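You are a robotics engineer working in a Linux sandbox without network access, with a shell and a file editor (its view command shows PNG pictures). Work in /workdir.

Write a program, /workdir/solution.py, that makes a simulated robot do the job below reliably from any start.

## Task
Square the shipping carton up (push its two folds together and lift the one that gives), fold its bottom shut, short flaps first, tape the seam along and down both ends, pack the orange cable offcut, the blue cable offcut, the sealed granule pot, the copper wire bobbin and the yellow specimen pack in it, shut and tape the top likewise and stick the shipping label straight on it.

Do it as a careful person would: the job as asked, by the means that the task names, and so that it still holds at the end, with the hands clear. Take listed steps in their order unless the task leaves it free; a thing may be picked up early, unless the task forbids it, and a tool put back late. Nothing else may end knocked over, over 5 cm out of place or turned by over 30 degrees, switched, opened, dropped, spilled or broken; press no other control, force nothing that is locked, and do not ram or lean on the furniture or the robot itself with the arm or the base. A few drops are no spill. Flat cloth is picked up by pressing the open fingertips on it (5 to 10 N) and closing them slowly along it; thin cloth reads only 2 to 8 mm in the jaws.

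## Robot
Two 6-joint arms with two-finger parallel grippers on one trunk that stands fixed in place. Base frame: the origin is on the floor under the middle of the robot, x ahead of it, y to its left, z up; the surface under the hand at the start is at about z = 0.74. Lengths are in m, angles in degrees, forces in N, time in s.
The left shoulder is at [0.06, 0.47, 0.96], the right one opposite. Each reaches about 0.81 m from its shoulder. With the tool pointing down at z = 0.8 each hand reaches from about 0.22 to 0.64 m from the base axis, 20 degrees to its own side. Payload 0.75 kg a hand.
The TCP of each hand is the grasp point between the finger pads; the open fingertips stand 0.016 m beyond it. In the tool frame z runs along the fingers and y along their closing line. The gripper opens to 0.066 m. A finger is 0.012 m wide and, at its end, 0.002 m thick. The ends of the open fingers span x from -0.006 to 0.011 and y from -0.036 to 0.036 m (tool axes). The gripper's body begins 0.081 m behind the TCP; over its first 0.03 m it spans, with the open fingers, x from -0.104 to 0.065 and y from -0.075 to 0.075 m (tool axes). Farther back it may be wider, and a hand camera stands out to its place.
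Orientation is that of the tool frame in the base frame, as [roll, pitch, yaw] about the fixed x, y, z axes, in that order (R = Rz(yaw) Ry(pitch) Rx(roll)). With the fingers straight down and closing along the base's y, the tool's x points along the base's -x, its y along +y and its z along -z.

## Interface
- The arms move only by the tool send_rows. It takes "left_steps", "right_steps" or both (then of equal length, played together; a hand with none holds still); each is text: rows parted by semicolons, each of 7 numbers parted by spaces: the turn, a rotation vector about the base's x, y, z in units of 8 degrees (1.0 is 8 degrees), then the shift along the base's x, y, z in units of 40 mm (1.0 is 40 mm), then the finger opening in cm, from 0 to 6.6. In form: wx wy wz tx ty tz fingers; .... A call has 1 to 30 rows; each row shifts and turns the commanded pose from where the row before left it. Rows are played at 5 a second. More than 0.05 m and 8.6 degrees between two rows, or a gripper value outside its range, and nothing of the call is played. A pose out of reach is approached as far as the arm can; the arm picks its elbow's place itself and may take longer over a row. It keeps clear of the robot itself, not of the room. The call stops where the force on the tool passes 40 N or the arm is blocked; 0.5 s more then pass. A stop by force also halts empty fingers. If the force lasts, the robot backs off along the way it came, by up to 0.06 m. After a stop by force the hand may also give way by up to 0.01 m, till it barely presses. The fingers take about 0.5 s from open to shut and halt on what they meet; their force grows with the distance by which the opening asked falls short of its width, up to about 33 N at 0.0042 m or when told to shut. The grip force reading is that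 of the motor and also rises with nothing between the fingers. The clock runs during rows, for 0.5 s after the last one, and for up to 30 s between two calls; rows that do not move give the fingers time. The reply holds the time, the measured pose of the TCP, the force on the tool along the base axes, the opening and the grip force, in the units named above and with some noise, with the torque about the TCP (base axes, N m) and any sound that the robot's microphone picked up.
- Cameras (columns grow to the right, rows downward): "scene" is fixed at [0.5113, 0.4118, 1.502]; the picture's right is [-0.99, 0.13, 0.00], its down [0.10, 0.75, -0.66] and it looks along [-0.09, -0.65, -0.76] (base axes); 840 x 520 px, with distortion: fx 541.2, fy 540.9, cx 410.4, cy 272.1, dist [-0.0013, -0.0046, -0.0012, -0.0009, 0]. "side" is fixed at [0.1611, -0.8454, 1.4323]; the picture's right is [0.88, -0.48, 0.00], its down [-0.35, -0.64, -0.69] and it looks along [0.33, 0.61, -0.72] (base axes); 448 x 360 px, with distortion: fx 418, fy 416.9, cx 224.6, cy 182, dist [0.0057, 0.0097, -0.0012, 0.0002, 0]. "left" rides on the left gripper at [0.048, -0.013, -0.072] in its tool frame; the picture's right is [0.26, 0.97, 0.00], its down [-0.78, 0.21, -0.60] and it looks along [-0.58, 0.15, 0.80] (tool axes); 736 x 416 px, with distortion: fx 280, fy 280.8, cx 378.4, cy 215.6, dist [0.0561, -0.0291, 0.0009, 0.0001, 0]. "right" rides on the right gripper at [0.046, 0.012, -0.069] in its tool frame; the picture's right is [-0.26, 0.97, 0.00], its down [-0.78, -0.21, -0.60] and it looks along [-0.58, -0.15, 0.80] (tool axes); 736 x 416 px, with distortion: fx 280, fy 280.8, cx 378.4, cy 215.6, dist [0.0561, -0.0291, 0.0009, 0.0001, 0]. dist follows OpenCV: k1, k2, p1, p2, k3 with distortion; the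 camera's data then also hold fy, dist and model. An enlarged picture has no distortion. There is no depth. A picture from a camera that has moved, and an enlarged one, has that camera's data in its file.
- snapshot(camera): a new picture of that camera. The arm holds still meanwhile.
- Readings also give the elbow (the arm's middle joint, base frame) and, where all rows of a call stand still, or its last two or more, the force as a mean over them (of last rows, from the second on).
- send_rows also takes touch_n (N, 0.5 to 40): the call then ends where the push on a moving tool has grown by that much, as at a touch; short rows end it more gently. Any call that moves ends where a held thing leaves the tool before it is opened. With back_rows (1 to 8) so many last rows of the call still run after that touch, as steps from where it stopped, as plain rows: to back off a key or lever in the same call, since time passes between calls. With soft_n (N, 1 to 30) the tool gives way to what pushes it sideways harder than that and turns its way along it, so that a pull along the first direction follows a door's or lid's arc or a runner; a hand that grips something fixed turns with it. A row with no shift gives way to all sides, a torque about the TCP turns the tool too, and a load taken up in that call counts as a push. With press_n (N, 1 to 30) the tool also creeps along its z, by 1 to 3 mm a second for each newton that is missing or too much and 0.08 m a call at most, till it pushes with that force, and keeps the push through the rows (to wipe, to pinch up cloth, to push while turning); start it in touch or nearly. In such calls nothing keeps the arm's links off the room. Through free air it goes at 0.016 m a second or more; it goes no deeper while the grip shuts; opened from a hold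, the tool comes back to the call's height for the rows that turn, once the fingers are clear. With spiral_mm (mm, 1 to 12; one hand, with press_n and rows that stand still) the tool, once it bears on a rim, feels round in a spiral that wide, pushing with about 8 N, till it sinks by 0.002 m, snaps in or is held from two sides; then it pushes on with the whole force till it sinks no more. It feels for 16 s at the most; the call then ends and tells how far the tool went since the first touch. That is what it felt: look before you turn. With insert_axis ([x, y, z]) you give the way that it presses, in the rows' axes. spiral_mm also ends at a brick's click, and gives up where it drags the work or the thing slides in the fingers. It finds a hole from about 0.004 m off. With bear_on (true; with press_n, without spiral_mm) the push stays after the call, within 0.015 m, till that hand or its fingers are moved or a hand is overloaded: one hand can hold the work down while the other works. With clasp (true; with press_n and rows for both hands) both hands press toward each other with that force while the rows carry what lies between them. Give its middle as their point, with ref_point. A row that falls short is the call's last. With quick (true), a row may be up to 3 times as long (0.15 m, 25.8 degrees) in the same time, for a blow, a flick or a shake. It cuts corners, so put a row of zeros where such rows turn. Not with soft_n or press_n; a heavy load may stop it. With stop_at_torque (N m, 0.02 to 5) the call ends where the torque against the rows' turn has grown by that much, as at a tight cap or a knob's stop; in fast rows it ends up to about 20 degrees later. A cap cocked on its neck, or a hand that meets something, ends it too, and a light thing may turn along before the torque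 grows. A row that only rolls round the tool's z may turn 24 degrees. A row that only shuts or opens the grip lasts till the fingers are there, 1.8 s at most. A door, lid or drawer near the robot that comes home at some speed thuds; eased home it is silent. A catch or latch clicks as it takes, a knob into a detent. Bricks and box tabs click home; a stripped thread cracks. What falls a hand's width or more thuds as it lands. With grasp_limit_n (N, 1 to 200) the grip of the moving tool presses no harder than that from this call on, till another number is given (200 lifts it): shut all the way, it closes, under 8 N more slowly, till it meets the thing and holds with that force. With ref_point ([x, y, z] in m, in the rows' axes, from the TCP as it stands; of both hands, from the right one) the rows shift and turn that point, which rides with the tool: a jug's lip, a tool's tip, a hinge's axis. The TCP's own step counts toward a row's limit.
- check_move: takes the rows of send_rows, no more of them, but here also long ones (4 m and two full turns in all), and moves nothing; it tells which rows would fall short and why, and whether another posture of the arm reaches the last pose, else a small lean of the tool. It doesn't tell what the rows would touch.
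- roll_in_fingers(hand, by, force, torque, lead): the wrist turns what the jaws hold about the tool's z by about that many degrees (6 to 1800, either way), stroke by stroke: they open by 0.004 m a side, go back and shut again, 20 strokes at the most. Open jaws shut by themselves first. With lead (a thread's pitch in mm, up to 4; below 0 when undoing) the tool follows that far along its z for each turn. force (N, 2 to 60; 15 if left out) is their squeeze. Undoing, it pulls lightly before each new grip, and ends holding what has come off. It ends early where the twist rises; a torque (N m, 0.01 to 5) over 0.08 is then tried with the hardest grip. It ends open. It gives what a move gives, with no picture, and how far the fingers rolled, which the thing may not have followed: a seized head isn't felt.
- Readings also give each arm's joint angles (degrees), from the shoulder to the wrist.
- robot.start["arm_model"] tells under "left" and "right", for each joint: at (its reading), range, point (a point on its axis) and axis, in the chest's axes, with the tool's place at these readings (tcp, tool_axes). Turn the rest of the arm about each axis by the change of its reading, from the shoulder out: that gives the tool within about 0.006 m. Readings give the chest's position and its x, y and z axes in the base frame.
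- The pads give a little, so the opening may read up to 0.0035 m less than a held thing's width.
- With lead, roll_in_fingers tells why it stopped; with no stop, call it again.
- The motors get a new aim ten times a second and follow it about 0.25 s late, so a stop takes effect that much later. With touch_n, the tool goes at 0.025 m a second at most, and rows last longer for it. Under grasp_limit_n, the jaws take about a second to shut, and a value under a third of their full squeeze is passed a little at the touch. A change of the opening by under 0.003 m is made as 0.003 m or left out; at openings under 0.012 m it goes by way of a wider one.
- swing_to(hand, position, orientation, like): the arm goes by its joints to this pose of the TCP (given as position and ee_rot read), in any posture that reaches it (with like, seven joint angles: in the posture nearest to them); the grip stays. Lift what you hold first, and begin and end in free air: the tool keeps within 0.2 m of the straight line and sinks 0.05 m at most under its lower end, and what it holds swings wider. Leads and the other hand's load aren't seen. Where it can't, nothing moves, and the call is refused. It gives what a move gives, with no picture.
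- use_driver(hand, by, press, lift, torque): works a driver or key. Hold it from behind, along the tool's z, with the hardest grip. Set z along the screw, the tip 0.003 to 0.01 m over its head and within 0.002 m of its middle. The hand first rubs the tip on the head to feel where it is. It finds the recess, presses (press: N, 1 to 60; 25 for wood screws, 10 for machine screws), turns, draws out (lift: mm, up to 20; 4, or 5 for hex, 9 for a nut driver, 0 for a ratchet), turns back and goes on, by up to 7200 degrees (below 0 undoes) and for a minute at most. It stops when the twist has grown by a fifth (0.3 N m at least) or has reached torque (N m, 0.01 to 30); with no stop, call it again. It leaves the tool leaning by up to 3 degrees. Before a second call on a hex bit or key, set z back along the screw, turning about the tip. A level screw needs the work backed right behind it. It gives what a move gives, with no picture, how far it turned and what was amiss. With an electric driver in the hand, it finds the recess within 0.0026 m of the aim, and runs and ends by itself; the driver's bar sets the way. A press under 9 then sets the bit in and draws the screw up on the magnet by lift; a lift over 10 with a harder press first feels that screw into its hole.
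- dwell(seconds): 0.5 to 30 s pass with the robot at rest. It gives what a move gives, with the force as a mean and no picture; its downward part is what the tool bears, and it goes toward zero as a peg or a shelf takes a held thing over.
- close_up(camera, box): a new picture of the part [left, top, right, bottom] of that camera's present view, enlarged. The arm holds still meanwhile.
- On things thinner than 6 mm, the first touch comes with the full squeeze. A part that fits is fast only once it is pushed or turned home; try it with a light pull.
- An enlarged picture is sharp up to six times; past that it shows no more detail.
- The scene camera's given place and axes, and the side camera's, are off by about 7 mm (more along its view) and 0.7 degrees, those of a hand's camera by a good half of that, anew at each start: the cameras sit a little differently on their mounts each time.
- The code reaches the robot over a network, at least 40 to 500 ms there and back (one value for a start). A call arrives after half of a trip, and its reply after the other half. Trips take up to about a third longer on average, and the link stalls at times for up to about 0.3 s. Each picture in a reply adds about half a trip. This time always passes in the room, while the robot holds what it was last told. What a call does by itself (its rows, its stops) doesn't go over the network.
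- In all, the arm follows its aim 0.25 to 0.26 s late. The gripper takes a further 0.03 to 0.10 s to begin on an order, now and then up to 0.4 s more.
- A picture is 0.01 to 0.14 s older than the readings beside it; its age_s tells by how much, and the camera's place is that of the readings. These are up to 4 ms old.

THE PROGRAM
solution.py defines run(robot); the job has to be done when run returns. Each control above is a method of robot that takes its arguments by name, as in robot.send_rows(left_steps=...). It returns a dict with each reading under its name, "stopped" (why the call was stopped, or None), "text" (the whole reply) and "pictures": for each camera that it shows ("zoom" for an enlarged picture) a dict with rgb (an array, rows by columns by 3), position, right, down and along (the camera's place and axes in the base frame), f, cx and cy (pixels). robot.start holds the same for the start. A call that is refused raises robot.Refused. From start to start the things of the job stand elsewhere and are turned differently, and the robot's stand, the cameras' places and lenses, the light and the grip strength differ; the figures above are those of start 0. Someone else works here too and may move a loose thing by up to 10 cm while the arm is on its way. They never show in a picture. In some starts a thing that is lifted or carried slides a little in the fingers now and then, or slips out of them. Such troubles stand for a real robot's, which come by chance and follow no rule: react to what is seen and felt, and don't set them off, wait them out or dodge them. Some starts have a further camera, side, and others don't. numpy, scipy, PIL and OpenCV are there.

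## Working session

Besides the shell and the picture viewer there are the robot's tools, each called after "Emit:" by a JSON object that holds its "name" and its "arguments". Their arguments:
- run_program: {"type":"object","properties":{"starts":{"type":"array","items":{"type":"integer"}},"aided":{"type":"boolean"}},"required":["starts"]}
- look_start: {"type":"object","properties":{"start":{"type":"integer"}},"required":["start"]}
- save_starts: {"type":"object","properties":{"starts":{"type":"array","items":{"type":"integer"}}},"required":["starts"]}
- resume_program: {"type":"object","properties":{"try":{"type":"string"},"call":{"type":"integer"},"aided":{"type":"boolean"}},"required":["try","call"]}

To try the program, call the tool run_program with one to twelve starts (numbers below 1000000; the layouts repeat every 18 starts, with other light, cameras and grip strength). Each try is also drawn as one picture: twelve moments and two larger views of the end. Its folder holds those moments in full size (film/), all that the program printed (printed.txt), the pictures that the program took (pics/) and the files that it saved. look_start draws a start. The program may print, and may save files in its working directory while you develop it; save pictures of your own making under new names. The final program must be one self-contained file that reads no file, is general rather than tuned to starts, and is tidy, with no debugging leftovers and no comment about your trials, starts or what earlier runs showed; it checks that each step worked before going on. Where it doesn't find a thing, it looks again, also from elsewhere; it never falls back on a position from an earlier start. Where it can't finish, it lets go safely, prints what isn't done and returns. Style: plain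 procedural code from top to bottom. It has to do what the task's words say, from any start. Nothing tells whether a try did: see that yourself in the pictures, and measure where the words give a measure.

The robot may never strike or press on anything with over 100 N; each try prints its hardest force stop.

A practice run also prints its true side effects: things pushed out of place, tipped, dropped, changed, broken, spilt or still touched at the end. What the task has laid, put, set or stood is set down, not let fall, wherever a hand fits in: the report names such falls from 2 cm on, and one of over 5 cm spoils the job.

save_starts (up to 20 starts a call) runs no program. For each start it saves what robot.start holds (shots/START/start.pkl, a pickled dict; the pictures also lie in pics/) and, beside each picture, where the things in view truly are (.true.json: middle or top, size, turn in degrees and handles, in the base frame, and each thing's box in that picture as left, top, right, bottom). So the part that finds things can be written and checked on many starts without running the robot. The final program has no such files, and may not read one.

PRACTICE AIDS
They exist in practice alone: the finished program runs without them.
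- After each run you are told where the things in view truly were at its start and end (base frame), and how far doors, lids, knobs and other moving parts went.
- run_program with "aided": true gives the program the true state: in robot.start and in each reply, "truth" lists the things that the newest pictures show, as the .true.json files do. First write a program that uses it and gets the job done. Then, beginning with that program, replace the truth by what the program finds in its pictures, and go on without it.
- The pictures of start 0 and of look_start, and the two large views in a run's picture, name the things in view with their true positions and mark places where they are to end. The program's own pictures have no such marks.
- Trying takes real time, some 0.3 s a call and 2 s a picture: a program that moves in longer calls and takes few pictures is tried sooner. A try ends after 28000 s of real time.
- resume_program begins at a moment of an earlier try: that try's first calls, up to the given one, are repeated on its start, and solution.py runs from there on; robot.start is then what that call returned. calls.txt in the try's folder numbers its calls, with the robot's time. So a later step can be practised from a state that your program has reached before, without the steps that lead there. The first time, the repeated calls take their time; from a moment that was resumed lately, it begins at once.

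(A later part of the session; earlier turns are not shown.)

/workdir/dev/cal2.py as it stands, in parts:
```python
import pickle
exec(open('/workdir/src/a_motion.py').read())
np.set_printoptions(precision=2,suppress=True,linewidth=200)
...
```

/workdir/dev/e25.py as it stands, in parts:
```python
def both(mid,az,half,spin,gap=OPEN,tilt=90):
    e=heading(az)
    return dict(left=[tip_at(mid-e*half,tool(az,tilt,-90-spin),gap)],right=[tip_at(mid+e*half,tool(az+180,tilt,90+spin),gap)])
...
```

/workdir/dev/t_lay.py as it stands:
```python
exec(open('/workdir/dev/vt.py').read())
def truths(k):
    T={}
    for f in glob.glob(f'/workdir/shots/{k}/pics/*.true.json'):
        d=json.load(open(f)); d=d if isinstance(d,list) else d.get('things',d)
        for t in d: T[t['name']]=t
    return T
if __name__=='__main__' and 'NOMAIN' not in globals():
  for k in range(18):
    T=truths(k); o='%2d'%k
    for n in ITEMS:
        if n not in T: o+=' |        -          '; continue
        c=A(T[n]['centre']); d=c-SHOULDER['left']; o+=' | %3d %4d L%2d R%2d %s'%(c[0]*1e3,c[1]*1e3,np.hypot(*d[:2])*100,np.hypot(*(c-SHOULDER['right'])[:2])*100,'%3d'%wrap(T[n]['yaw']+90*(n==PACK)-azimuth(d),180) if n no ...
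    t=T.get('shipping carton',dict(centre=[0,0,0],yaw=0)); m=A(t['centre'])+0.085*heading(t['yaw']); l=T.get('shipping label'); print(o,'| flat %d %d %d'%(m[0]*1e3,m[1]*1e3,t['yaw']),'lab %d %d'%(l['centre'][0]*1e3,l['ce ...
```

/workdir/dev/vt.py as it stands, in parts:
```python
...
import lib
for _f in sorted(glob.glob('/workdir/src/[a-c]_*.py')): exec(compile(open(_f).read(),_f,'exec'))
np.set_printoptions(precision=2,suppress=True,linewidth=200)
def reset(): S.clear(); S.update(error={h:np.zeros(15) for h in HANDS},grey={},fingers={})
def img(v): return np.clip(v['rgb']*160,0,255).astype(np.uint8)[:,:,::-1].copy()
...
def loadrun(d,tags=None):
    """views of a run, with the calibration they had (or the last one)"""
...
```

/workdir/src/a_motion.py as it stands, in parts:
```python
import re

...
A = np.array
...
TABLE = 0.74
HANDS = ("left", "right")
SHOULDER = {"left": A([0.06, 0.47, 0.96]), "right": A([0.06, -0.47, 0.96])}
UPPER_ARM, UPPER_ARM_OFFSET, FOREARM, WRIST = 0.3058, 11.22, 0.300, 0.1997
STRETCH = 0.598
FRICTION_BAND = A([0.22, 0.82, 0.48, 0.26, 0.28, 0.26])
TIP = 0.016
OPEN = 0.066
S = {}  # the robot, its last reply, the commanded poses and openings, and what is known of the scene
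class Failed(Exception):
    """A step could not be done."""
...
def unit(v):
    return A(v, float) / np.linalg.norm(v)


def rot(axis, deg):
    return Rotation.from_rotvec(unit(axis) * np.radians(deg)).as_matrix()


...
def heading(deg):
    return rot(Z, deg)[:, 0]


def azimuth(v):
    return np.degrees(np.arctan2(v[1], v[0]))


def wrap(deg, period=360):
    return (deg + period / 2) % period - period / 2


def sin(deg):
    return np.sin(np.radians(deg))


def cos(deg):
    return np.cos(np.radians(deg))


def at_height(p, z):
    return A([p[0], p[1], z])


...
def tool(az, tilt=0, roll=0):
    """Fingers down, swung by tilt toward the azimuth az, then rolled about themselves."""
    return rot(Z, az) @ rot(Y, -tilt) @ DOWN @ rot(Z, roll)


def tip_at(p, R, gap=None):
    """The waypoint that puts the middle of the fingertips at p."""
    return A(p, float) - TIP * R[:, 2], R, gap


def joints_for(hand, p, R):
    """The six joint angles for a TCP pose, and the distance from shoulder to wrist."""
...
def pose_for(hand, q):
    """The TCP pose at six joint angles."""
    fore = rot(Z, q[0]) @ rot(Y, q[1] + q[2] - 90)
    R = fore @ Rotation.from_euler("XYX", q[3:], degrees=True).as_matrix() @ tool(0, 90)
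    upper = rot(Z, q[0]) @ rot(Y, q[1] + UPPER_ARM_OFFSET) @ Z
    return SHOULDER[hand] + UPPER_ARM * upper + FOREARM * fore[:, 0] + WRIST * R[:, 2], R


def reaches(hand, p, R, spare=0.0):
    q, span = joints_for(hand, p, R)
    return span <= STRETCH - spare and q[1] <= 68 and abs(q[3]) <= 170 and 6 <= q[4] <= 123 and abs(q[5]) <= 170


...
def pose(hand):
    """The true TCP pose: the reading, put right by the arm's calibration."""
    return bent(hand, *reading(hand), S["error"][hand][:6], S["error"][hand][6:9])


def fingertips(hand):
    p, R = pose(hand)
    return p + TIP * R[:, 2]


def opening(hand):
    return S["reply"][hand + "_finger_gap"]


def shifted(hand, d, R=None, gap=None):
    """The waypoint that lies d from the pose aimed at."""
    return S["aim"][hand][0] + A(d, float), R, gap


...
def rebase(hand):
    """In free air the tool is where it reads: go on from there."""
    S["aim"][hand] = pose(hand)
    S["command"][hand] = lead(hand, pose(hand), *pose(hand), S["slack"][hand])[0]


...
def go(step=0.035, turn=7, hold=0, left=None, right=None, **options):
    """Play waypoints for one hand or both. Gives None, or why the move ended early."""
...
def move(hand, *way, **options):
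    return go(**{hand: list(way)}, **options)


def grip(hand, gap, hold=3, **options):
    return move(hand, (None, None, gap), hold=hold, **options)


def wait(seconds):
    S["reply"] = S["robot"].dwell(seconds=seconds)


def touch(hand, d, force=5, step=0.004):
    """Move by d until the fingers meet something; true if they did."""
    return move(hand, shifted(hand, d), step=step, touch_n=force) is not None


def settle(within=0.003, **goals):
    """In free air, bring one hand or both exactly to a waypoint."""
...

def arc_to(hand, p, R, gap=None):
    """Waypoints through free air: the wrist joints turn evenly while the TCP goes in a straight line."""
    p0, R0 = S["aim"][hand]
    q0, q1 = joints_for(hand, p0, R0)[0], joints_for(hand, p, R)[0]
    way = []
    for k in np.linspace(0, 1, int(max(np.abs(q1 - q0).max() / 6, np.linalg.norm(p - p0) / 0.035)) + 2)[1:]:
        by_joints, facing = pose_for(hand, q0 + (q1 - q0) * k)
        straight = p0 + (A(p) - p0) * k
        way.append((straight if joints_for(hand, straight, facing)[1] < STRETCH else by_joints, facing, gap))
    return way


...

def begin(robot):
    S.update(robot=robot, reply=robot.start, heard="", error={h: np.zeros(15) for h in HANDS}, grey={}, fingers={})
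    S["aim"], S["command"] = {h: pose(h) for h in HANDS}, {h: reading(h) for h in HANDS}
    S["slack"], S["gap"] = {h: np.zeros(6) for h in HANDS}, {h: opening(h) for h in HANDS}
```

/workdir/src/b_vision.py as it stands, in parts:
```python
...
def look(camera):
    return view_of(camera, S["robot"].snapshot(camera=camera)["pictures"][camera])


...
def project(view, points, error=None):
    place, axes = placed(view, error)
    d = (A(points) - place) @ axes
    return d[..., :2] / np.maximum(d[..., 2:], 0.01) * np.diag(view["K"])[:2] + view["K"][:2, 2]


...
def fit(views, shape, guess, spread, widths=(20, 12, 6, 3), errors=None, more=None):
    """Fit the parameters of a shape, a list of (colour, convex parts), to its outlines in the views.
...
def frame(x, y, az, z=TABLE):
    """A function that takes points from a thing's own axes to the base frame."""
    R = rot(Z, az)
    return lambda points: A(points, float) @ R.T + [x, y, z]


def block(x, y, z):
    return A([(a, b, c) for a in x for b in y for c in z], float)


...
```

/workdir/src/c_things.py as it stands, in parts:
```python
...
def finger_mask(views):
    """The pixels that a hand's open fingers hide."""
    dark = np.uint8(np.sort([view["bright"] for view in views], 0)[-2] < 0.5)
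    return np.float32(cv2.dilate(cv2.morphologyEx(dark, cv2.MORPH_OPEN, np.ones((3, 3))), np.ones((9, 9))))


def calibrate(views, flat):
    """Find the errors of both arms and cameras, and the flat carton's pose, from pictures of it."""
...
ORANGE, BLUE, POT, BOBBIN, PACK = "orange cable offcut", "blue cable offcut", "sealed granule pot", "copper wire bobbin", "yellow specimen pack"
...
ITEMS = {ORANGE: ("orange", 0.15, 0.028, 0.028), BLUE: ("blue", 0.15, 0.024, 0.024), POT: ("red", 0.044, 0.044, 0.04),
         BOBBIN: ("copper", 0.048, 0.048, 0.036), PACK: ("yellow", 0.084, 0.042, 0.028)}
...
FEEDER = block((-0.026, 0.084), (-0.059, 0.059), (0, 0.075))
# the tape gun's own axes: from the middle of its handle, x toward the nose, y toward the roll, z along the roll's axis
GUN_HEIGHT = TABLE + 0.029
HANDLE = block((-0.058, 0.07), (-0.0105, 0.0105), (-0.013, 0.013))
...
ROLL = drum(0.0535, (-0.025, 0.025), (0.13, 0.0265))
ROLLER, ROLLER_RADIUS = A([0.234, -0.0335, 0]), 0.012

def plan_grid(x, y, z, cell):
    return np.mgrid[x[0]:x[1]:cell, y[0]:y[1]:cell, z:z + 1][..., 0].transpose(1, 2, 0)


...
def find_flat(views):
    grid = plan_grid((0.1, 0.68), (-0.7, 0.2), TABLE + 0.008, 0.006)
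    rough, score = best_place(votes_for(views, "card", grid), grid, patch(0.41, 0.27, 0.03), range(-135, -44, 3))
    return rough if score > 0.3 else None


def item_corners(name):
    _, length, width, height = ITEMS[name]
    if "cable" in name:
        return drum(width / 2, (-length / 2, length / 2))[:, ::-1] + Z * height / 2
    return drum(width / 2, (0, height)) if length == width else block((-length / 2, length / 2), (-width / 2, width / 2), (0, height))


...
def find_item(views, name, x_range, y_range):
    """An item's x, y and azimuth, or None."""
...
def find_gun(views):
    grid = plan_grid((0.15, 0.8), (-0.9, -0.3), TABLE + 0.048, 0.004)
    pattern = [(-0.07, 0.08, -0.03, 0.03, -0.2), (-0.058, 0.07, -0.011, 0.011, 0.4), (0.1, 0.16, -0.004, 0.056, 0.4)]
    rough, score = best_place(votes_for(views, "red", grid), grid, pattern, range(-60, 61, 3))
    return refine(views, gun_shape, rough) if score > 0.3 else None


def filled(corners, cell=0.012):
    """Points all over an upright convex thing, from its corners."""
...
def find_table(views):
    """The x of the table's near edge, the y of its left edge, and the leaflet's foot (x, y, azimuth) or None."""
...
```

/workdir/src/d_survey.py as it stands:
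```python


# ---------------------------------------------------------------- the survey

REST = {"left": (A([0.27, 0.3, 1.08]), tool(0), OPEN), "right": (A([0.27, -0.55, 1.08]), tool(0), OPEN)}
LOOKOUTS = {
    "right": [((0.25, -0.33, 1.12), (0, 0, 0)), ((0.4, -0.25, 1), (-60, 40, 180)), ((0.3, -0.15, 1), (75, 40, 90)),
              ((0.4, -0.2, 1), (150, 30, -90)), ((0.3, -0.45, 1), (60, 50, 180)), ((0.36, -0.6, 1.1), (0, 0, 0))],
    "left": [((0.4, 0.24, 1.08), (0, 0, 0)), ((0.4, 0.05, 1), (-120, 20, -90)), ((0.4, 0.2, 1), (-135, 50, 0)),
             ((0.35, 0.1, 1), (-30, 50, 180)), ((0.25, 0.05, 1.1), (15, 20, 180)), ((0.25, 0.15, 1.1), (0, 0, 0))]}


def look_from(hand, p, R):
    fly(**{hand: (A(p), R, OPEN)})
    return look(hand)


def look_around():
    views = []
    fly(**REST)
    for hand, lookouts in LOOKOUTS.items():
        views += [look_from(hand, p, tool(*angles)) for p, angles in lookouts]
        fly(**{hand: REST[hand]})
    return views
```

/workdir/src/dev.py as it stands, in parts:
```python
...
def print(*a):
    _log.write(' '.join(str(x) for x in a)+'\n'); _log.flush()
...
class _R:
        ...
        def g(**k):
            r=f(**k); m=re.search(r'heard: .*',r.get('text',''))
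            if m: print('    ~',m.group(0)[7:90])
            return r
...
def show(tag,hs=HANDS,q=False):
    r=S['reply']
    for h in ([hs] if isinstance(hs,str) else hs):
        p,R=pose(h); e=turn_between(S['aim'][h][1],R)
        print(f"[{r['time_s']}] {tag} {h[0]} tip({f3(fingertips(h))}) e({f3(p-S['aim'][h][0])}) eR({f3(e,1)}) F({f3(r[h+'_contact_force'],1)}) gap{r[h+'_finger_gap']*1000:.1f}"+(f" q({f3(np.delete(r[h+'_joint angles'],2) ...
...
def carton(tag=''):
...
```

View /tmp/m.png

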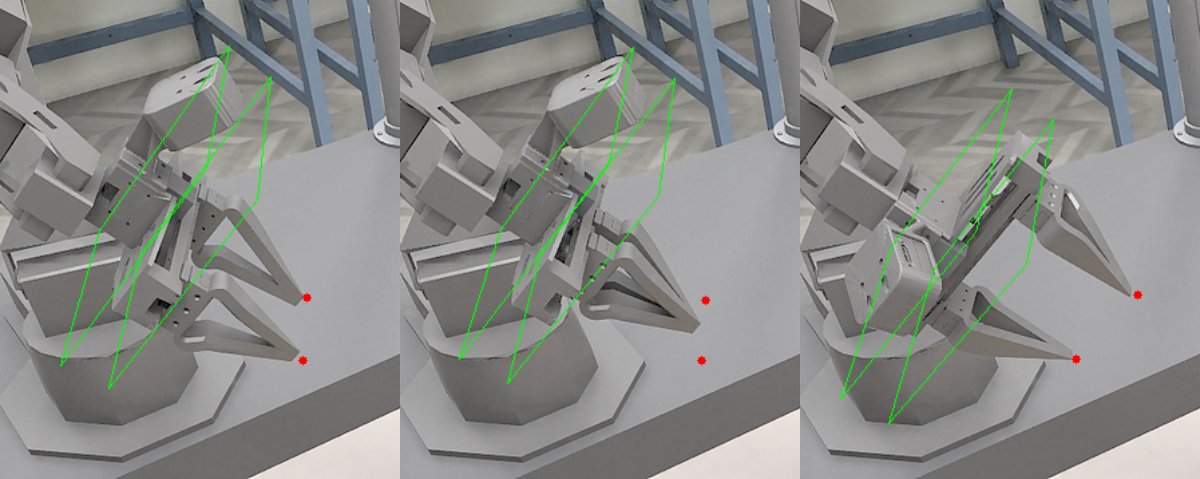

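```bash
cd /workdir && python3 - <<'EOF'
s=open('src/a_motion.py').read()
a=s.index('def arc_to'); b=s.index('def fly')
s=s[:a]+'''def arc(hand, start, p, R, gap=None):
    """Waypoints through free air: the wrist joints turn evenly while the TCP goes in a straight line."""
    q0, q1 = joints_for(hand, *start[:2])[0], joints_for(hand, p, R)[0]
    way = []
    for k in np.linspace(0, 1, int(max(np.abs(q1 - q0).max() / 6, np.linalg.norm(p - start[0]) / 0.035)) + 2)[1:]:
        by_joints, facing = pose_for(hand, q0 + (q1 - q0) * k)
        straight = start[0] + (A(p) - start[0]) * k
        way.append((straight if joints_for(hand, straight, facing)[1] < STRETCH else by_joints, facing, gap))
    return way


'''+s[s.index('def begin'):]
s=s.replace('grey={}, fingers={})','grey={}, fingers={}, at={}, clouds={}, load={})')
s=s.replace('''def reaches(hand, p, R, spare=0.0):
    q, span = joints_for(hand, p, R)
    return span <= STRETCH - spare and q[1] <= 68 and abs(q[3]) <= 170 and 6 <= q[4] <= 123 and abs(q[5]) <= 170
''','''def leeway(hand, p, R):
    """How far a pose lies within the arm's range; a degree of a joint counts as 2 mm."""
    q, span = joints_for(hand, p, R)
    return min(STRETCH - span, span - FOLDED, min(70 - q[1], 172 - abs(q[3]), q[4] - 4, 126 - q[4], 172 - abs(q[5])) / 500)


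def reaches(hand, p, R):
    return leeway(hand, p, R) > 0.015
''').replace('STRETCH = 0.598','FOLDED, STRETCH = 0.16, 0.598')
open('src/a_motion.py','w').write(s)
EOF
cat > src/d_room.py <<'EOF'


# ---------------------------------------------------------------- room to move

# the boxes that hold the gripper's rail, its cameras and the wrist, in the tool frame
BODY = A([[(-0.028, -0.075, -0.125), (0.028, 0.075, -0.07)], [(-0.104, -0.035, -0.14), (0.065, 0.035, -0.078)],
          [(-0.05, -0.05, -0.26), (0.05, 0.05, -0.12)]])
BODY_CORNERS = np.concatenate([block(*box.T) for box in BODY])
CAMERA = A([0.047, 0, -0.07])
PLATFORM = block((0.14, 0.17), (-0.6, 0.6), (0.8, 0.833))
REST = {"left": (A([0.27, 0.3, 1.08]), tool(0), OPEN), "right": (A([0.27, -0.55, 1.08]), tool(0), OPEN)}


def obstacles(*without):
    """Points on all known things but the named ones."""
    return np.concatenate([cloud for name, cloud in S["clouds"].items() if name not in without])


def apart(points, cloud):
    return cKDTree(cloud).query(points)[0].min()


def room(p, R, gap, cloud):
    """How far the hand at this pose is from a cloud of points, and its body from the table."""
    q = (cloud[np.abs(cloud - p + 0.1 * R[:, 2]).max(1) < 0.22] - p) @ R
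    back = np.clip((TIP - q[:, 2]) / 0.075, 0, 1)
    fingers = np.max([np.abs(q[:, 0] - 0.002) - 0.009 - 0.006 * back, np.abs(q[:, 1]) - gap / 2 - 0.003 - 0.033 * back, np.abs(q[:, 2] + 0.03) - 0.046], 0)
    body = np.maximum(BODY[:, :1] - q, q - BODY[:, 1:]).max(2)
    return min(fingers.min(initial=0.1), body.min(initial=0.1), p[2] + (BODY_CORNERS @ R[2]).min() - TABLE)


def raised(hand, p, R, z):
    """The point above p at height z, drawn toward the shoulder until the arm reaches it."""
    p = at_height(p, max(z, p[2]))
    for _ in range(12):
        p = p + at_height(SHOULDER[hand] - p, 0) * 0.03 * (joints_for(hand, p, R)[1] > STRETCH - 0.012)
    return p, R


def route(hand, p, R, gap=None):
    """Waypoints to a pose that keep the hand and its load clear of all known things, rising no more than need be."""
    start, cloud, load = S["aim"][hand], obstacles(), S["load"].get(hand)
    tree = load is not None and cKDTree(cloud)

    def clear(q, Q, *_):
        return min(room(q, Q, S["gap"][hand] if gap is None else gap, cloud), tree.query(q + load @ Q.T)[0].min() if tree else 1)

    enough, best = min(0.03, clear(*start) - 0.002, clear(p, R) - 0.002), (-9, None)
    for z in (0, *(max(start[0][2], p[2]) + A([0, 0.04, 0.08, 0.13, 0.19, 0.26]))):
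        stops = [start, raised(hand, *start, z), raised(hand, A(p), R, z), (A(p), R)] if z else [start, (A(p), R)]
        way = [point for a, b in zip(stops, stops[1:]) for point in arc(hand, a, *b, gap)]
        worst = min(clear(*point) for point in way)
        if worst >= enough:
            return way
        best = max(best, (worst - z / 100, way), key=lambda tried: tried[0])
    return best[1]


def travel(left=None, right=None, **options):
    """Take one hand or both through free air to a waypoint. Gives None, or why they did not get there."""
    goals = {h: point for h, point in zip(HANDS, (left, right)) if point}
    why = go(**{h: route(h, *point) for h, point in goals.items()}, **options)
    if not why:
        for h in goals:
            rebase(h)
    return why


def vantage(hand, target, az=None, slope=45, distance=0.4):
    """A free waypoint from which the hand's camera looks down at a point, as nearly toward az as the arm can."""
    az, cloud = azimuth(target - SHOULDER[hand]) if az is None else az, obstacles()
    for turn, steeper, farther in sorted(product(range(-60, 61, 15), range(-20, 21, 10), (0, -0.05, 0.05, -0.1, 0.1, 0.2)),
                                         key=lambda off: abs(off[0]) / 300 + abs(off[1]) / 200 + abs(off[2])):
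        R = tool(az + turn, 66 - slope - steeper)
        p = target - (distance + farther) * (heading(az + turn) * cos(slope + steeper) - Z * sin(slope + steeper)) - R @ CAMERA
        if p[0] > 0.18 and p[2] > 0.86 and reaches(hand, p, R) and room(p, R, OPEN, cloud) > 0.025:
            return p, R, OPEN
    return REST[hand]


def look_from(hand, p, R, gap=OPEN):
    travel(**{hand: (A(p), R, gap)})
    return look(hand)
EOF
rm src/d_survey.py; cat > src/e_survey.py <<'EOF'


# ---------------------------------------------------------------- the survey

LOOKOUTS = {
    "right": [((0.25, -0.33, 1.12), (0, 0, 0)), ((0.4, -0.25, 1), (-60, 40, 180)), ((0.3, -0.15, 1), (75, 40, 90)),
              ((0.4, -0.2, 1), (150, 30, -90)), ((0.3, -0.45, 1), (60, 50, 180)), ((0.36, -0.6, 1.1), (0, 0, 0))],
    "left": [((0.4, 0.24, 1.08), (0, 0, 0)), ((0.4, 0.05, 1), (-120, 20, -90)), ((0.4, 0.2, 1), (-135, 50, 0)),
             ((0.35, 0.1, 1), (-30, 50, 180)), ((0.25, 0.05, 1.1), (15, 20, 180)), ((0.25, 0.15, 1.1), (0, 0, 0))]}
FLAT = block((-0.2055, 0.2055), (-0.1365, 0.1365), (0, 0.013))


def note(name, place, floor=TABLE):
    """Keep a thing's place, and the points that it fills."""
    if name == GUN:
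        parts = [part + Z * (GUN_HEIGHT - TABLE) for part in (HANDLE, ROLL, NOSE)]
    elif name == "leaflet":
        parts = [block((k, k + 0.001), (-0.21, 0.21), (k * 1.43, k * 1.43 + 0.001)) for k in np.arange(0, 0.19, 0.01)]
    else:
        parts = [item_corners(name)] if name in ITEMS else [FLAT] if name == "flat" else [FEEDER, block((-0.057, -0.026), (-0.04, 0.04), (0.07, 0.075))]
    S["at"][name] = A(place)
    S["clouds"][name] = np.concatenate([filled(frame(*place, floor)(part)) for part in parts])


def seek(name, views, near=None):
    """Find a thing in these views, within 0.14 m of a place if one is given, and note where it is."""
    if name in ITEMS:
        ranges = [(v - 0.2, v + 0.2) for v in near[:2]] if near is not None else ((S["edge"] - 0.05, 0.8), (-0.45, S["side"] + 0.05))
        place = find_item(views, name, *ranges)
    else:
        place = {GUN: find_gun, "label": find_label}[name](views)
    if place is not None:
        note(name, place)
    return place is not None


def search(name):
    """Look for a thing from one place after another until it is found."""
    spots = [("right", (0.4, -0.6)), ("right", (0.5, -0.45)), ("right", (0.45, -0.75))] if name == GUN else [
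        ("left", (0.42, 0.12)), ("left", (0.42, 0.35)), ("left", (0.55, 0.1)), ("right", (0.42, -0.1)), ("right", (0.42, -0.4))]
    for slope, (hand, spot) in product((65, 50), spots):
        travel(**{h: REST[h] for h in HANDS if h != hand})
        if seek(name, [look_from(hand, *vantage(hand, at_height(spot, TABLE), slope=slope, distance=0.36))]):
            return
    raise Failed("the %s was not found" % name)


def survey():
    """Calibrate both arms on the flat carton, and find all things."""
    S["clouds"]["platform"] = filled(PLATFORM, 0.02)
    for lift in (0, 0.02, 0.04):
        views = []
        travel(**REST)
        for hand, lookouts in LOOKOUTS.items():
            views += [look_from(hand, p + Z * lift, tool(*angles)) for p, angles in lookouts]
            travel(**{hand: REST[hand]})
        rough = find_flat(views)
        if rough is not None:
            flat, errors, agree = calibrate(views, rough)
            if all(good >= 0.75 * seen for good, seen in agree if seen > 60):
                break
    else:
        raise Failed("the flat carton was not found")
    S["error"] = errors
    by_hand = {h: [view for view in views if view["camera"] == h] for h in HANDS}
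    for h in HANDS:
        rebase(h)
        S["fingers"][h] = finger_mask(by_hand[h])
    note("flat", flat)
    S["edge"], S["side"], leaflet = find_table(views)
    if leaflet is not None:
        note("leaflet", leaflet)
    for name in [name for name in (GUN, "label", *ITEMS) if not seek(name, by_hand["right"][::5] if name == GUN else by_hand["left"])]:
        search(name)
EOF
cat > src/f_items.py <<'EOF'


# ---------------------------------------------------------------- moving the items

TIPS_ABOVE_FOOT = {ORANGE: 0.003, BLUE: 0.003, POT: 0.018, BOBBIN: 0.012, PACK: 0.009}


def item_gap(name):
    return min(OPEN, ITEMS[name][2] + 0.016)


def hold_on(name, place, R, floor=TABLE):
    """The TCP pose that holds an item at its place with this orientation."""
    tips = TIPS_ABOVE_FOOT[name] + item_gap(name) / 2 * abs(R[2, 1]) + 0.008 * abs(R[2, 0])
    middle = at_height(place, floor + max(tips + 0.008, ITEMS[name][3] / 2))
    return tip_at(middle + R[:, 2] * (floor + tips - middle[2]) / R[2, 2], R)[:2]


def usable(hand, name, p, R, cloud):
    return reaches(hand, p, R) and reaches(hand, p - 0.07 * R[:, 2], R) and room(p, R, item_gap(name), cloud) > 0.005


def holds(hand, name, place, cloud, steepest=40):
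    """The orientations in which a hand can take an item at a place, the most upright first."""
    _, length, width, _ = ITEMS[name]
    out = azimuth(at_height(place, 0) - SHOULDER[hand])
    azimuths = out + np.arange(0, 360, 20) if length == width else (place[2], place[2] + 180)
    leans = (0, -10, 10, -20, 20) if "cable" in name else (0, -8, 8) if name == PACK else (0,)
    ways = sorted(product(azimuths, range(-steepest, steepest + 1, 10), leans), key=lambda w: abs(w[1]) + 1.5 * abs(w[2]) + abs(wrap(w[0] - out)) / 20)
    for az, tilt, lean in ways:
        R = rot(heading(az), lean) @ tool(az, tilt)
        if usable(hand, name, *hold_on(name, place, R), cloud):
            yield R


def plan_move(hand, name, spots, floor, steepest):
    """An orientation to take an item in, and the first of the spots (x, y, azimuth) where it can be set down from that hold."""
    place, cloud = S["at"][name], obstacles(name)
    for R in islice(holds(hand, name, place, cloud, steepest), 30):
        for spot in spots():
            if usable(hand, name, *hold_on(name, spot, rot(Z, spot[2] - place[2]) @ R, floor), cloud):
                return R, spot
    return None, None


def has(hand, name):
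    return abs(opening(hand) - ITEMS[name][2] + 0.002) < 0.008


def let_go(hand, gap=OPEN):
    """Open the fingers and draw them back."""
    S["load"].pop(hand, None)
    grip(hand, gap)
    move(hand, shifted(hand, -0.05 * S["aim"][hand][1][:, 2] + 0.02 * Z), step=0.02)


def take(hand, name, R):
    """Grip an item and lift it a little; true if it is in the fingers."""
    p = hold_on(name, S["at"][name], R)[0]
    above = p - 0.045 * R[:, 2]
    if travel(**{hand: (above, R, item_gap(name))}):
        return False
    settle(**{hand: (above, R)})
    touch(hand, p - above, 6, 0.005)
    if pose(hand)[0][2] < p[2] + 0.008:
        grip(hand, 0)
        if has(hand, name) and not move(hand, shifted(hand, Z * 0.03), step=0.012) and has(hand, name):
            S["load"][hand] = (S["clouds"].pop(name) - p) @ R
            return True
    let_go(hand, item_gap(name))
    return False


def set_down(hand, name, spot, R, floor):
    """Carry the item that the hand holds to a spot and set it down there; true if it got there."""
    p = hold_on(name, spot, R, floor)[0]
    if not travel(**{hand: (p + Z * 0.03, R)}) and has(hand, name):
        settle(**{hand: (p + Z * 0.03, R)})
        touch(hand, -Z * 0.034, 4)
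    there = has(hand, name) and np.linalg.norm(pose(hand)[0] - p) < 0.018
    if has(hand, name) and not there:
        touch(hand, -Z * 0.25, 5)
    let_go(hand, item_gap(name))
    note(name, spot, floor)
    return there


def move_item(hand, name, spots, floor=TABLE, steepest=40):
    """Move an item to one of the spots, looking at it before each try. False if this hand finds no way to."""
    for _ in range(7):
        R, spot = plan_move(hand, name, spots, floor, steepest)
        if R is None:
            return False
        was = S["at"][name]
        eye = raised(hand, at_height(was, TABLE + 0.02) - 0.13 * R[:, 2] + 0.04 * R[:, 0], R, 0.89)
        if not seek(name, [look_from(hand, *eye)], was):
            search(name)
        now = S["at"][name]
        now[2] = was[2] if name in (POT, BOBBIN) else was[2] + wrap(now[2] - was[2], 180)
        if np.linalg.norm((now - was) * [1, 1, 0.001]) < 0.012 and take(hand, name, rot(Z, now[2] - was[2]) @ R):
            if set_down(hand, name, spot, rot(Z, spot[2] - was[2]) @ R, floor):
                return True
            search(name)
    raise Failed("the %s could not be moved" % name)


def free_spots(name, wanted, y_range, also=lambda spot: True):
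    """A function that lists the free places on the table for an item, nearest to the wanted one first."""
    def spots():
        tree, az = cKDTree(obstacles(name)[:, :2]), S["at"][name][2]
        grid = plan_grid((S["edge"] + 0.03, 0.6), y_range, 0, 0.02).reshape(-1, 3)[:, :2]
        found, foot = 0, filled(item_corners(name) * [1, 1, 0], 0.02)
        for x, y in grid[np.argsort(np.linalg.norm(grid - wanted, axis=1))]:
            for turn in (0, 30, -30, 60, -60, 90, -90, 120, -120, 150, -150, 180):
                points = frame(x, y, az + turn)(foot)[:, :2]
                inside = (points.min(0) > (S["edge"] + 0.025, y_range[0])).all() and points[:, 1].max() < y_range[1]
                if inside and tree.query(points)[0].min() > 0.032 and also((x, y, az + turn)):
                    yield A([x, y, az + turn])
                    found += 1
            if found > 60:
                return
    return spots


def hand_over(name, giver, taker, steepest, y_from):
    """Put an item where both hands reach it."""
    cloud = obstacles(name)
    spots = free_spots(name, (0.3, 0), (y_from, 0.2), lambda spot: any(R is not None for R in holds(taker, name, spot, cloud, steepest)))
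    if not move_item(giver, name, spots):
        raise Failed("the %s is out of reach" % name)
    travel(**{giver: REST[giver]})


def clear_table(y_from):
    """Put the items that lie to the right of y_from, where the carton will be handled, farther left."""
    for _ in range(2 * len(ITEMS)):
        in_the_way = [name for name in ITEMS if S["clouds"][name][:, 1].min() < y_from]
        if not in_the_way:
            return
        for name in sorted(in_the_way, key=lambda name: -S["at"][name][1]):
            if move_item("left", name, free_spots(name, (0.38, 0.3), (y_from + 0.02, S["side"] - 0.03))):
                break
        else:
            travel(left=REST["left"])
            hand_over(in_the_way[0], "right", "left", 40, -0.1)
    raise Failed("there is no room for the carton")
EOF
sed -i 's/^import re$/import re\nfrom itertools import islice, product/' src/a_motion.py
sed -i 's/^ROLLER, ROLLER_RADIUS/NOSE = block((0.17, 0.25), (-0.05, 0.02), (-0.029, 0.029))\nROLLER, ROLLER_RADIUS/; s/^GUN_HEIGHT = /GUN = "tape gun"\nGUN_HEIGHT = /' src/c_things.py
python3 - <<'EOF'
s=open('/workdir/dev/vt.py').read().replace("[a-c]_*.py","[a-y]_*.py").replace("grey={},fingers={})","grey={},fingers={},at={},clouds={},load={})")
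open('/workdir/dev/vt.py','w').write(s)
EOF
grep -n "nose\|0.25" dev/gun0.py | head -5; cat > /tmp/g.py <<'EOF'
exec(open('/workdir/dev/vt.py').read())
V=loadrun('045_start28'); v=[v for v in V if v['tag']=='gun'][0]; x=find_gun([v]); note(GUN,x); im=img(v)
for q in project(v,S['clouds'][GUN][S['clouds'][GUN][:,2]>0.78]): cv2.circle(im,tuple(np.int32(q)),1,(0,255,0),-1)
cv2.imwrite('/tmp/m.png',im[:330,150:600])
EOF
python3 /tmp/g.py
```

```text
(no output)
```

View /tmp/m.png

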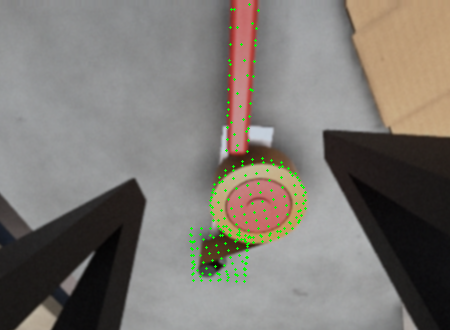

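```bash
cd /workdir && cat > src/g_carton.py <<'EOF'


# ---------------------------------------------------------------- the carton

HALF_LENGTH, HALF_WIDTH, HALF_HEIGHT, FLAP = 0.1235, 0.0885, 0.0505, 0.085
MIDDLE = {"lying": TABLE + HALF_WIDTH, "bottom up": TABLE + 0.136, "upright": TABLE + 0.0555}
# S["box"] holds x, y, the azimuth of its length, how far its walls are out of square, and how far its upper flaps are folded in:
# the short ones ahead and behind, the long ones on the left and on the right


def carton_parts(box, stance):
    """The corners of the carton's body and of its flaps."""
    x, y, az, skew = box[:4]
    along, across = X * HALF_LENGTH, heading(90 + skew) * HALF_WIDTH
    parts = [A([a * along + b * across + c * Z * HALF_HEIGHT for a, b, c in product((1, -1), repeat=3)])]
    for up, angles in ((Z, box[4:]), (-Z, [0] * 4 * (stance != "upright"))):
        for (out, side), angle in zip(((along, across), (-along, across), (across, along), (-across, along)), angles):
            tip = FLAP * (up * cos(angle) - unit(out) * sin(angle))
            parts.append(A([out + up * (HALF_HEIGHT + 0.002 * sin(angle)) + k * tip + j * (side - 0.003 * unit(side)) for k in (0, 1) for j in (1, -1)]))
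    return [frame(x, y, az, MIDDLE[stance])(part @ rot(X, 90 * (stance == "lying")).T) for part in parts]


def note_carton(box, stance=None):
    S["box"], S["stance"] = A(box, float), stance or S["stance"]
    body, *flaps = carton_parts(S["box"], S["stance"])
    faces = [body[[0, 1, 2, 3]], body[[4, 5, 6, 7]], body[[0, 1, 4, 5]], body[[2, 3, 6, 7]], *flaps]
    S["clouds"]["carton"] = np.concatenate([np.linspace(np.linspace(a, b, 16), np.linspace(c, d, 16), 16).reshape(-1, 3) for a, b, c, d in faces])
    S["clouds"].pop("flat", None)


def carton_axes():
    """The carton's middle on the floor, its azimuth, and the directions along it and across it."""
    x, y, az = S["box"][:3]
    return A([x, y, 0]), az, heading(az), heading(az + 90)


def best_fit(views, shape, guess, spread):
    """Fit a shape near a guess and, unless its outline agrees well, from other places up to 0.1 m off. None if none agrees."""
    best = (0.55, None)
    for dx, dy in sorted(product((0, 0.07, -0.07), repeat=2), key=np.linalg.norm):
        x, _, agree = fit(views, shape, guess + np.r_[dx, dy, np.zeros(len(guess) - 2)], spread, (36, 24, 16, 10, 6, 4, 3))
        best = max(best, (agree[:, 0].sum() / max(60, agree[:, 1].sum()), x), key=lambda tried: tried[0])
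        if best[0] > 0.75:
            break
    S["agreement"] = best[0]
    return best[1]


def see_carton(hands=HANDS, loose=15):
    """Look at the carton and note its pose and how its flaps stand; they may be as many degrees from their noted angles as loose says."""
    for turn, slope in ((0, 42), (25, 55), (-25, 35)):
        target = at_height(S["box"], MIDDLE[S["stance"]] + 0.02)
        travel(**{h: vantage(h, target, azimuth(target - SHOULDER[h]) + turn, slope) for h in hands})
        box = best_fit([look(h) for h in hands], lambda x: [("card", carton_parts(x, S["stance"]))], S["box"], [0.03, 0.03, 10, 6] + [loose] * 4)
        if box is not None:
            return note_carton(box)
    raise Failed("the carton was not found")


def see_flat():
    for turn, slope in ((0, 62), (25, 50), (-25, 70)):
        target = at_height(S["at"]["flat"], TABLE)
        views = [look_from("right", *vantage("right", target, azimuth(target - SHOULDER["right"]) + turn, slope, 0.36))]
        flat = best_fit(views, flat_shape, S["at"]["flat"], (0.03, 0.03, 10))
        if flat is not None:
            return note("flat", flat)
    raise Failed("the flat carton was not found")


# ---------------------------------------------------------------- holding it between both hands

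CLASP_TILT, SQUEEZE = 58, 0.009


def clasp_on(point, az, tilt, spin, clear=-SQUEEZE):
    """Waypoints that put the open fingertips of both hands at the carton's end walls, on either side of a point."""
    reach = heading(az) * (HALF_LENGTH + clear)
    return {"left": tip_at(point - reach, tool(az, tilt, -spin), OPEN), "right": tip_at(point + reach, tool(az + 180, tilt, spin), OPEN)}


def together(poses, **options):
    """Play a list of waypoints for both hands."""
    return go(**{h: [both[h] for both in poses] for h in HANDS}, **options)


def clasp(point, az, tilt, spin):
    travel(**clasp_on(point, az, tilt, spin, 0.025))
    settle(**clasp_on(point, az, tilt, spin, 0.025))
    together([clasp_on(point, az, tilt, spin)], step=0.005, hold=1)


def swing(*keys):
    """Carry the clasped carton through poses, each given as for clasp_on."""
    keys = [np.r_[key] for key in keys]
    way = [k for a, b in zip(keys, keys[1:]) for k in np.linspace(a, b, int(np.abs((b - a) / [0.01, 0.01, 0.01, 2, 3, 5]).max()) + 2)[1:]]
    return together([clasp_on(k[:3], *k[3:]) for k in way], hold=1)


def unclasp(point, az, tilt, spin):
    together([clasp_on(point, az, tilt, spin, 0.03)], step=0.006)
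    for h in HANDS:
        rebase(h)
EOF
cat > src/h_square.py <<'EOF'


# ---------------------------------------------------------------- squaring the carton up

FOLD, SHORT_WALL = 0.2055, 0.17  # from the flat carton's middle to its folds; from a fold to the next crease
LYING_CLASP, FLIP_HEIGHT = TABLE + 0.13, TABLE + 0.21


def knife(p, az, tilt, gap):
    """The waypoint with one finger above the other and the lower one's tip at p."""
    R = max((tool(az, tilt, roll) for roll in (90, -90)), key=lambda R: -R[0, 0])
    return tip_at(p + R[:, 1] * np.sign(R[2, 1]) * (gap / 2 + 0.001), R, gap)


def at_folds(flat, clear, z):
    """Waypoints that put the shut left hand at the left fold, and the slightly open right hand at the right one."""
    middle, reach = at_height(flat, z), heading(flat[2]) * (FOLD + clear)
    return {"left": knife(middle - reach, flat[2], 40, 0), "right": knife(middle + reach, flat[2] + 180, 35, 0.013)}


def tube_of(flat, skew=0):
    """The carton that a flat one opens into."""
    return np.r_[flat[:2] - heading(flat[2])[:2] * (0.085 + HALF_WIDTH * sin(skew)), flat[2], skew, 0, 0, 0, 0]


def squaring_place():
    """The place for the flat carton that leaves most room for opening it and turning it over."""
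    cloud = obstacles("flat", *ITEMS)
    tree = cKDTree(cloud)

    def worth(flat):
        point = at_height(tube_of(flat), LYING_CLASP)
        poses = [*at_folds(flat, 0.015, TABLE + 0.02).items(), *clasp_on(point, flat[2], 90, 90, 0.025).items(),
                 *clasp_on(at_height(point, FLIP_HEIGHT), flat[2], 90, 180).items()]
        swept = np.concatenate([frame(*flat)(flat_rim), frame(*flat)(leaning)])
        margins = [tree.query(swept)[0].min(), flat[0] - S["edge"] - 0.035,
                   *(leeway(h, p, R) for h, (p, R, _) in poses), *(room(*point, cloud) + 0.005 for _, point in poses)]
        return min(*margins, 0.025) - 0.03 * np.linalg.norm((flat - [0.35, -0.3, -90]) * [1, 1, 0.004])

    flat_rim = filled(FLAT, 0.03)
    leaning = A([(-FOLD - k * lean, t, k) for t in np.linspace(-0.137, 0.137, 10) for k in np.arange(0, 0.13, 0.02) for lean in (0, 0.5, 1)])
    return max(map(A, product(np.arange(0.32, 0.43, 0.015), np.arange(-0.36, -0.14, 0.02), (-96, -90, -84))), key=worth)


def press_on(hand, p, az):
    """The most upright waypoint with which a hand's open fingertips press on p, or None."""
    for tilt in range(0, 56, 5):
        point = tip_at(p, tool(az, tilt), OPEN)
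        if reaches(hand, *point[:2]) and reaches(hand, point[0] + Z * 0.05, point[1]) and room(*point, obstacles("flat")) > 0.005:
            return point
    return None


def drag_flat(goal):
    """Slide the flat carton to its place under the fingertips. It takes both hands to turn it."""
    for _ in range(6):
        see_flat()
        flat = S["at"]["flat"]
        if np.linalg.norm(flat[:2] - goal[:2]) < 0.009 and abs(flat[2] - goal[2]) < 4:
            return
        spots = {"left": (-0.17, -0.02, 0.012), "right": (0.06, 0, 0.012)}
        points = {h: press_on(h, frame(*flat)(spot), azimuth(frame(*flat)(spot) - SHOULDER[h])) for h, spot in spots.items()}
        if not points["right"]:
            break
        target = goal.copy()
        if not points["left"] or abs(flat[2] - goal[2]) < 3:
            points.pop("left")
            target[2] = flat[2]
            while apart(frame(*target)(filled(FLAT, 0.02)), obstacles("flat", "platform")) < 0.012 and np.linalg.norm(target - flat) > 0.02:
                target += (flat - target) * 0.15
        travel(**{h: (p + Z * 0.03, R, gap) for h, (p, R, gap) in points.items()})
        for h in points:
            touch(h, -Z * 0.05)
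        go(**{h: [shifted(h, -Z * 0.004)] for h in points}, step=0.004)
        go(**{h: [shifted(h, frame(*target)(spots[h]) - frame(*flat)(spots[h]))] for h in points}, step=0.008, hold=1)
        go(**{h: [shifted(h, Z * 0.06)] for h in points}, step=0.02)
        note("flat", target)
    if np.linalg.norm((S["at"]["flat"] - goal) * [1, 1, 0.003]) > 0.035:
        raise Failed("the flat carton could not be drawn to where both hands reach it")


def open_flat():
    """Push the folds together and lift the right one, over and past the upright, since the creases spring back."""
    flat = S["at"]["flat"]
    e = heading(flat[2])
    travel(**at_folds(flat, 0.015, TABLE + 0.025))
    settle(**at_folds(flat, 0.015, TABLE + 0.025))
    for h in HANDS:
        touch(h, -Z * 0.04)
    show('down')
    go(left=[shifted("left", e * 0.018 - Z * 0.004)], right=[shifted("right", -e * 0.024)], step=0.004)
    show('push')
    start = pose("right")[0]

    def raise_wall(first, last, push):
        return move("right", *[(start + SHORT_WALL * (e * (cos(w) - 1) + Z * (sin(w) - sin(2))) - push * (e * cos(min(w, 90)) + Z * sin(min(w, 90))),)
                               for w in np.linspace(first, last, int(abs(last - first) / 2) + 1)[1:]])

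    raise_wall(2, 30, 0.008); show(30); carton()
    raise_wall(30, 80, 0.008); show(80); carton()
    move("left", shifted("left", -e * 0.06 + Z * 0.03), shifted("left", -e * 0.14 + Z * 0.1), step=0.025)
    raise_wall(80, 136, 0.008); show(136,'right'); carton()
    wait(25)
    raise_wall(136, 88, 0.006); carton()
    move("right", shifted("right", Z * 0.04 + e * 0.03), step=0.006)
    note_carton(tube_of(flat), "lying")
    see_carton(loose=2)


def stand_bottom_up(work):
    """Clasp the lying carton, turn its bottom flaps up, and stand it at the work place."""
    centre, az, e, n = carton_axes()
    rise = LYING_CLASP - MIDDLE["lying"]
    point = at_height(centre, LYING_CLASP) - e * rise * sin(S["box"][3])
    there = at_height(work, MIDDLE["bottom up"]) + heading(work[2] + 90) * rise
    clasp(point, az, 90, 90); show('clasp',q=True)
    high = at_height(point, FLIP_HEIGHT)
    swing((point, az, 90, 90), (high, az, 90, 90), (high, az, 90, 180), (high, az, CLASP_TILT, 180)); show('flipped',q=True); carton()
    swing((high, az, CLASP_TILT, 180), (at_height(there, FLIP_HEIGHT), work[2], CLASP_TILT, 180), (there - Z * 0.004, work[2], CLASP_TILT, 180)); show('down',q=True)
    unclasp(there - Z * 0.004, work[2], CLASP_TILT, 180)
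    note_carton(np.r_[work, 0, 0, 0, 0, 0], "bottom up")
    see_carton(loose=3)


def work_place():
    return A([np.clip(S["edge"] + 0.115, 0.35, 0.385), -0.17, -47])
EOF
cat > dev/t_plan.py <<'EOF'
NOMAIN=1; exec(open('/workdir/dev/t_lay.py').read())
EDGE={0:.262,1:.21,7:.302,9:.206,10:.178,13:.182}
def setup(k):
    reset(); T=truths(k); S['clouds']['platform']=filled(PLATFORM,0.02); S['edge']=EDGE.get(k,0.26); S['side']=0.35
    for n in ITEMS: note(n,(*T[n]['centre'][:2],T[n]['yaw']+90*(n==PACK)))
    l=T['shipping label']; note('label',(*l['centre'][:2],l['yaw']+90)); g=T.get('red tape gun')
    if g: note(GUN,(*g['handles'][0][:2],g['yaw']))
    if k==13: note('leaflet',(0.508,-0.33,0))
    return T
if 'NOPLAN' not in globals():
  for k in map(int,sys.argv[1:]):
    T=setup(k); t=time.time(); flat=squaring_place(); cloud=obstacles(*ITEMS); point=at_height(tube_of(flat),LYING_CLASP); w=work_place()
    poses=[*at_folds(flat,0.015,TABLE+0.02).items(),*clasp_on(point,flat[2],90,90,0.025).items(),*clasp_on(at_height(point,FLIP_HEIGHT),flat[2],90,180).items(),*clasp_on(at_height(w,0.876)+heading(w[2]+90)*0.04,w[2],58,180,0.03).items(),*clasp_on(at_height(w,0.95)+heading(w[2]+90)*0.04,w[2],58,180).items()]
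    print(k,flat,'gun',S['at'].get(GUN),'lee',' '.join('%d'%(leeway(h,p,R)*1e3) for h,(p,R,_) in poses),'| room',' '.join('%d'%(room(*p,cloud)*1e3) for h,p in poses),'%.1fs'%(time.time()-t))
  for h,(p,R,_) in poses: print(h,joints_for(h,p,R))
EOF
python3 dev/t_plan.py 0 3 5 7 9 10 12 13 14 15
```

```text
0 [  0.34  -0.3  -90.  ] gun None lee 43 89 46 62 63 59 40 15 31 28 | room 38 51 55 55 89 89 10 96 63 100 0.6s
3 [  0.35  -0.3  -90.  ] gun None lee 41 86 44 61 60 59 40 17 31 30 | room 38 51 55 55 100 100 10 97 63 100 0.7s
5 [  0.35  -0.3  -90.  ] gun None lee 41 86 44 61 60 59 40 17 31 30 | room 38 51 42 55 96 100 10 97 63 100 0.7s
7 [  0.37  -0.3  -90.  ] gun None lee 38 84 42 60 57 58 38 7 29 20 | room 38 51 55 55 100 100 13 87 66 95 0.7s
9 [  0.34  -0.36 -90.  ] gun None lee 25 82 35 54 48 48 46 35 37 39 | room 28 51 23 55 85 89 6 97 61 100 0.7s
10 [  0.37  -0.36 -84.  ] gun None lee 26 70 37 45 50 41 46 35 37 39 | room 38 51 15 55 74 100 6 97 61 100 0.7s
12 [  0.37  -0.3  -84.  ] gun None lee 34 77 48 54 63 52 40 17 31 30 | room 38 51 20 55 69 100 10 97 63 100 0.7s
13 [  0.32  -0.36 -90.  ] gun None lee 28 84 37 55 51 48 46 35 37 39 | room 16 51 20 55 60 88 6 -18 61 25 1.1s
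14 [  0.34  -0.3  -90.  ] gun None lee 43 89 46 62 63 59 40 17 31 30 | room 38 51 55 55 89 89 10 97 63 100 0.7s
15 [  0.35  -0.3  -90.  ] gun None lee 41 86 44 61 60 59 40 17 31 30 | room 38 51 55 55 100 100 10 75 63 96 0.7s
left (array([-54.83,  49.43,  78.39, -52.62,  27.77, -12.45]), np.float64(0.5046708099185961))
right (array([-30.1 ,  26.5 , 123.92,  37.17,  55.22, -58.67]), np.float64(0.33572470687388617))
left (array([ -47.89,   47.86,   97.6 , -132.34,   65.13,   65.22]), np.float64(0.44171556458879724))
right (array([-20.63,  38.03, 126.86,  70.02,  95.27, -75.82]), np.float64(0.32268349818359165))
left (array([ -50.74,   39.67,   92.89, -129.61,   55.23,  -34.57]), np.float64(0.45834816460852107))
right (array([-14.54,  21.31, 131.91,  76.97,  96.49,  26.04]), np.float64(0.29975830263730807))
left (array([-72.61,  24.44, 112.21, 117.68,  24.45,  45.8 ]), np.float64(0.38542330177395806))
right (array([  8.06,  59.24,  44.65,  47.77, 110.14,  57.96]), np.float64(0.5802095290342202))
left (array([-70.31,  20.92, 100.11,  81.09,  19.86,  86.6 ]), np.float64(0.43250185972662103))
right (array([ 11.34,  47.96,  52.1 ,  50.29, 110.22,  63.28]), np.float64(0.5676626948446993))
```

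```bash
cd /workdir && cat > /tmp/p.py <<'EOF'
NOPLAN=1; exec(open('/workdir/dev/t_plan.py').read())
setup(13); cloud=obstacles(*ITEMS)
def path(tag,*keys):
    keys=[np.r_[k] for k in keys]; print(tag)
    for a,b in zip(keys,keys[1:]):
        way=np.linspace(a,b,15)
        for h in HANDS:
            Q=A([joints_for(h,*clasp_on(k[:3],*k[3:])[h][:2])[0] for k in way]); print('  ',h[0],'q4',Q[[0,3,7,11,14],3].round(),'q5min %d'%Q[:,4].min(),'q6',Q[[0,7,14],5].round(),'lee %d'%(1e3*min(leeway(h,*clasp_on(k[:3],*k[3:])[h][:2]) for k in way)),'room %d'%(1e3*min(room(*clasp_on(k[:3],*k[3:],0.01)[h],cloud) for k in way)),end='')
        print()
t=38
path('first',((0.35,-0.2,0.95),-90,90,180),((0.35,-0.2,0.95),-90,t,180),((0.40,-0.145,0.95),-47,t,180),((0.40,-0.145,0.876),-47,t,180))
path('second',((0.37,-0.17,0.876),-47,t,180),((0.37,-0.17,0.94),-47,t,180),((0.35,-0.2,0.94),-90,t,180),((0.35,-0.2,0.94),-90,90,180),((0.35,-0.2,0.94),-90,90,0),((0.35,-0.2,0.94),-90,t,0),((0.35,-0.24,0.80),-90,t,0))
path('third',((0.35,-0.24,0.81),-90,t,0),((0.37,-0.17,0.82),-47,t,0))
path('third',((0.35,-0.24,0.81),-90,t,180),((0.37,-0.17,0.82),-47,t,180))
EOF
python3 /tmp/p.py
```

```text
first
   l q4 [-129. -116.  -86.  -47.  -27.] q5min 33 q6 [ -34.  -76. -133.] lee 59 room 35   r q4 [79. 75. 66. 54. 43.] q5min 65 q6 [26. 46. 74.] lee 61 room 100
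   l q4 [-27. -21.  -7.  10.  21.] q5min 34 q6 [-133. -168.  146.] lee -12 room 90   r q4 [43. 41. 38. 35. 34.] q5min 65 q6 [74. 67. 64.] lee 45 room 28
   l q4 [21. 22. 24. 26. 28.] q5min 28 q6 [146. 142. 138.] lee 48 room 41   r q4 [34. 34. 33. 33. 33.] q5min 90 q6 [64. 60. 57.] lee 45 room 0
second
   l q4 [30. 29. 27. 25. 24.] q5min 32 q6 [133. 137. 140.] lee 56 room 39   r q4 [33. 33. 33. 33. 33.] q5min 86 q6 [53. 55. 58.] lee 62 room 16
   l q4 [ 24.  14.  -5. -21. -28.] q5min 34 q6 [ 140. -172. -132.] lee -14 room 83   r q4 [33. 35. 38. 41. 43.] q5min 63 q6 [58. 64. 73.] lee 62 room 41
   l q4 [ -28.  -48.  -88. -118. -130.] q5min 33 q6 [-132.  -73.  -33.] lee 58 room 35   r q4 [43. 55. 67. 75. 79.] q5min 63 q6 [73. 44. 24.] lee 62 room 95
   l q4 [-130. -130. -130. -130. -130.] q5min 57 q6 [-33.  57. 147.] lee 49 room 29   r q4 [79. 79. 79. 79. 79.] q5min 94 q6 [  24.  -66. -156.] lee 32 room 90
   l q4 [-130. -118.  -88.  -48.  -28.] q5min 33 q6 [147. 107.  48.] lee 49 room 60   r q4 [79. 75. 67. 55. 43.] q5min 63 q6 [-156. -136. -107.] lee 32 room 100
   l q4 [-28. -29. -31. -32. -33.] q5min 36 q6 [48. 51. 54.] lee 35 room 25   r q4 [43. 45. 48. 52. 56.] q5min 48 q6 [-107. -122. -139.] lee 66 room 83
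third
   l q4 [-33. -28.  -7.  25.  38.] q5min 18 q6 [ 53.  10. -56.] lee 28 room 18   r q4 [54. 48. 41. 36. 33.] q5min 49 q6 [-136. -132. -131.] lee 59 room 15
third
   l q4 [-33. -28.  -7.  25.  38.] q5min 18 q6 [-127. -170.  124.] lee -13 room 0   r q4 [54. 48. 41. 36. 33.] q5min 49 q6 [44. 48. 49.] lee 59 room -4
```

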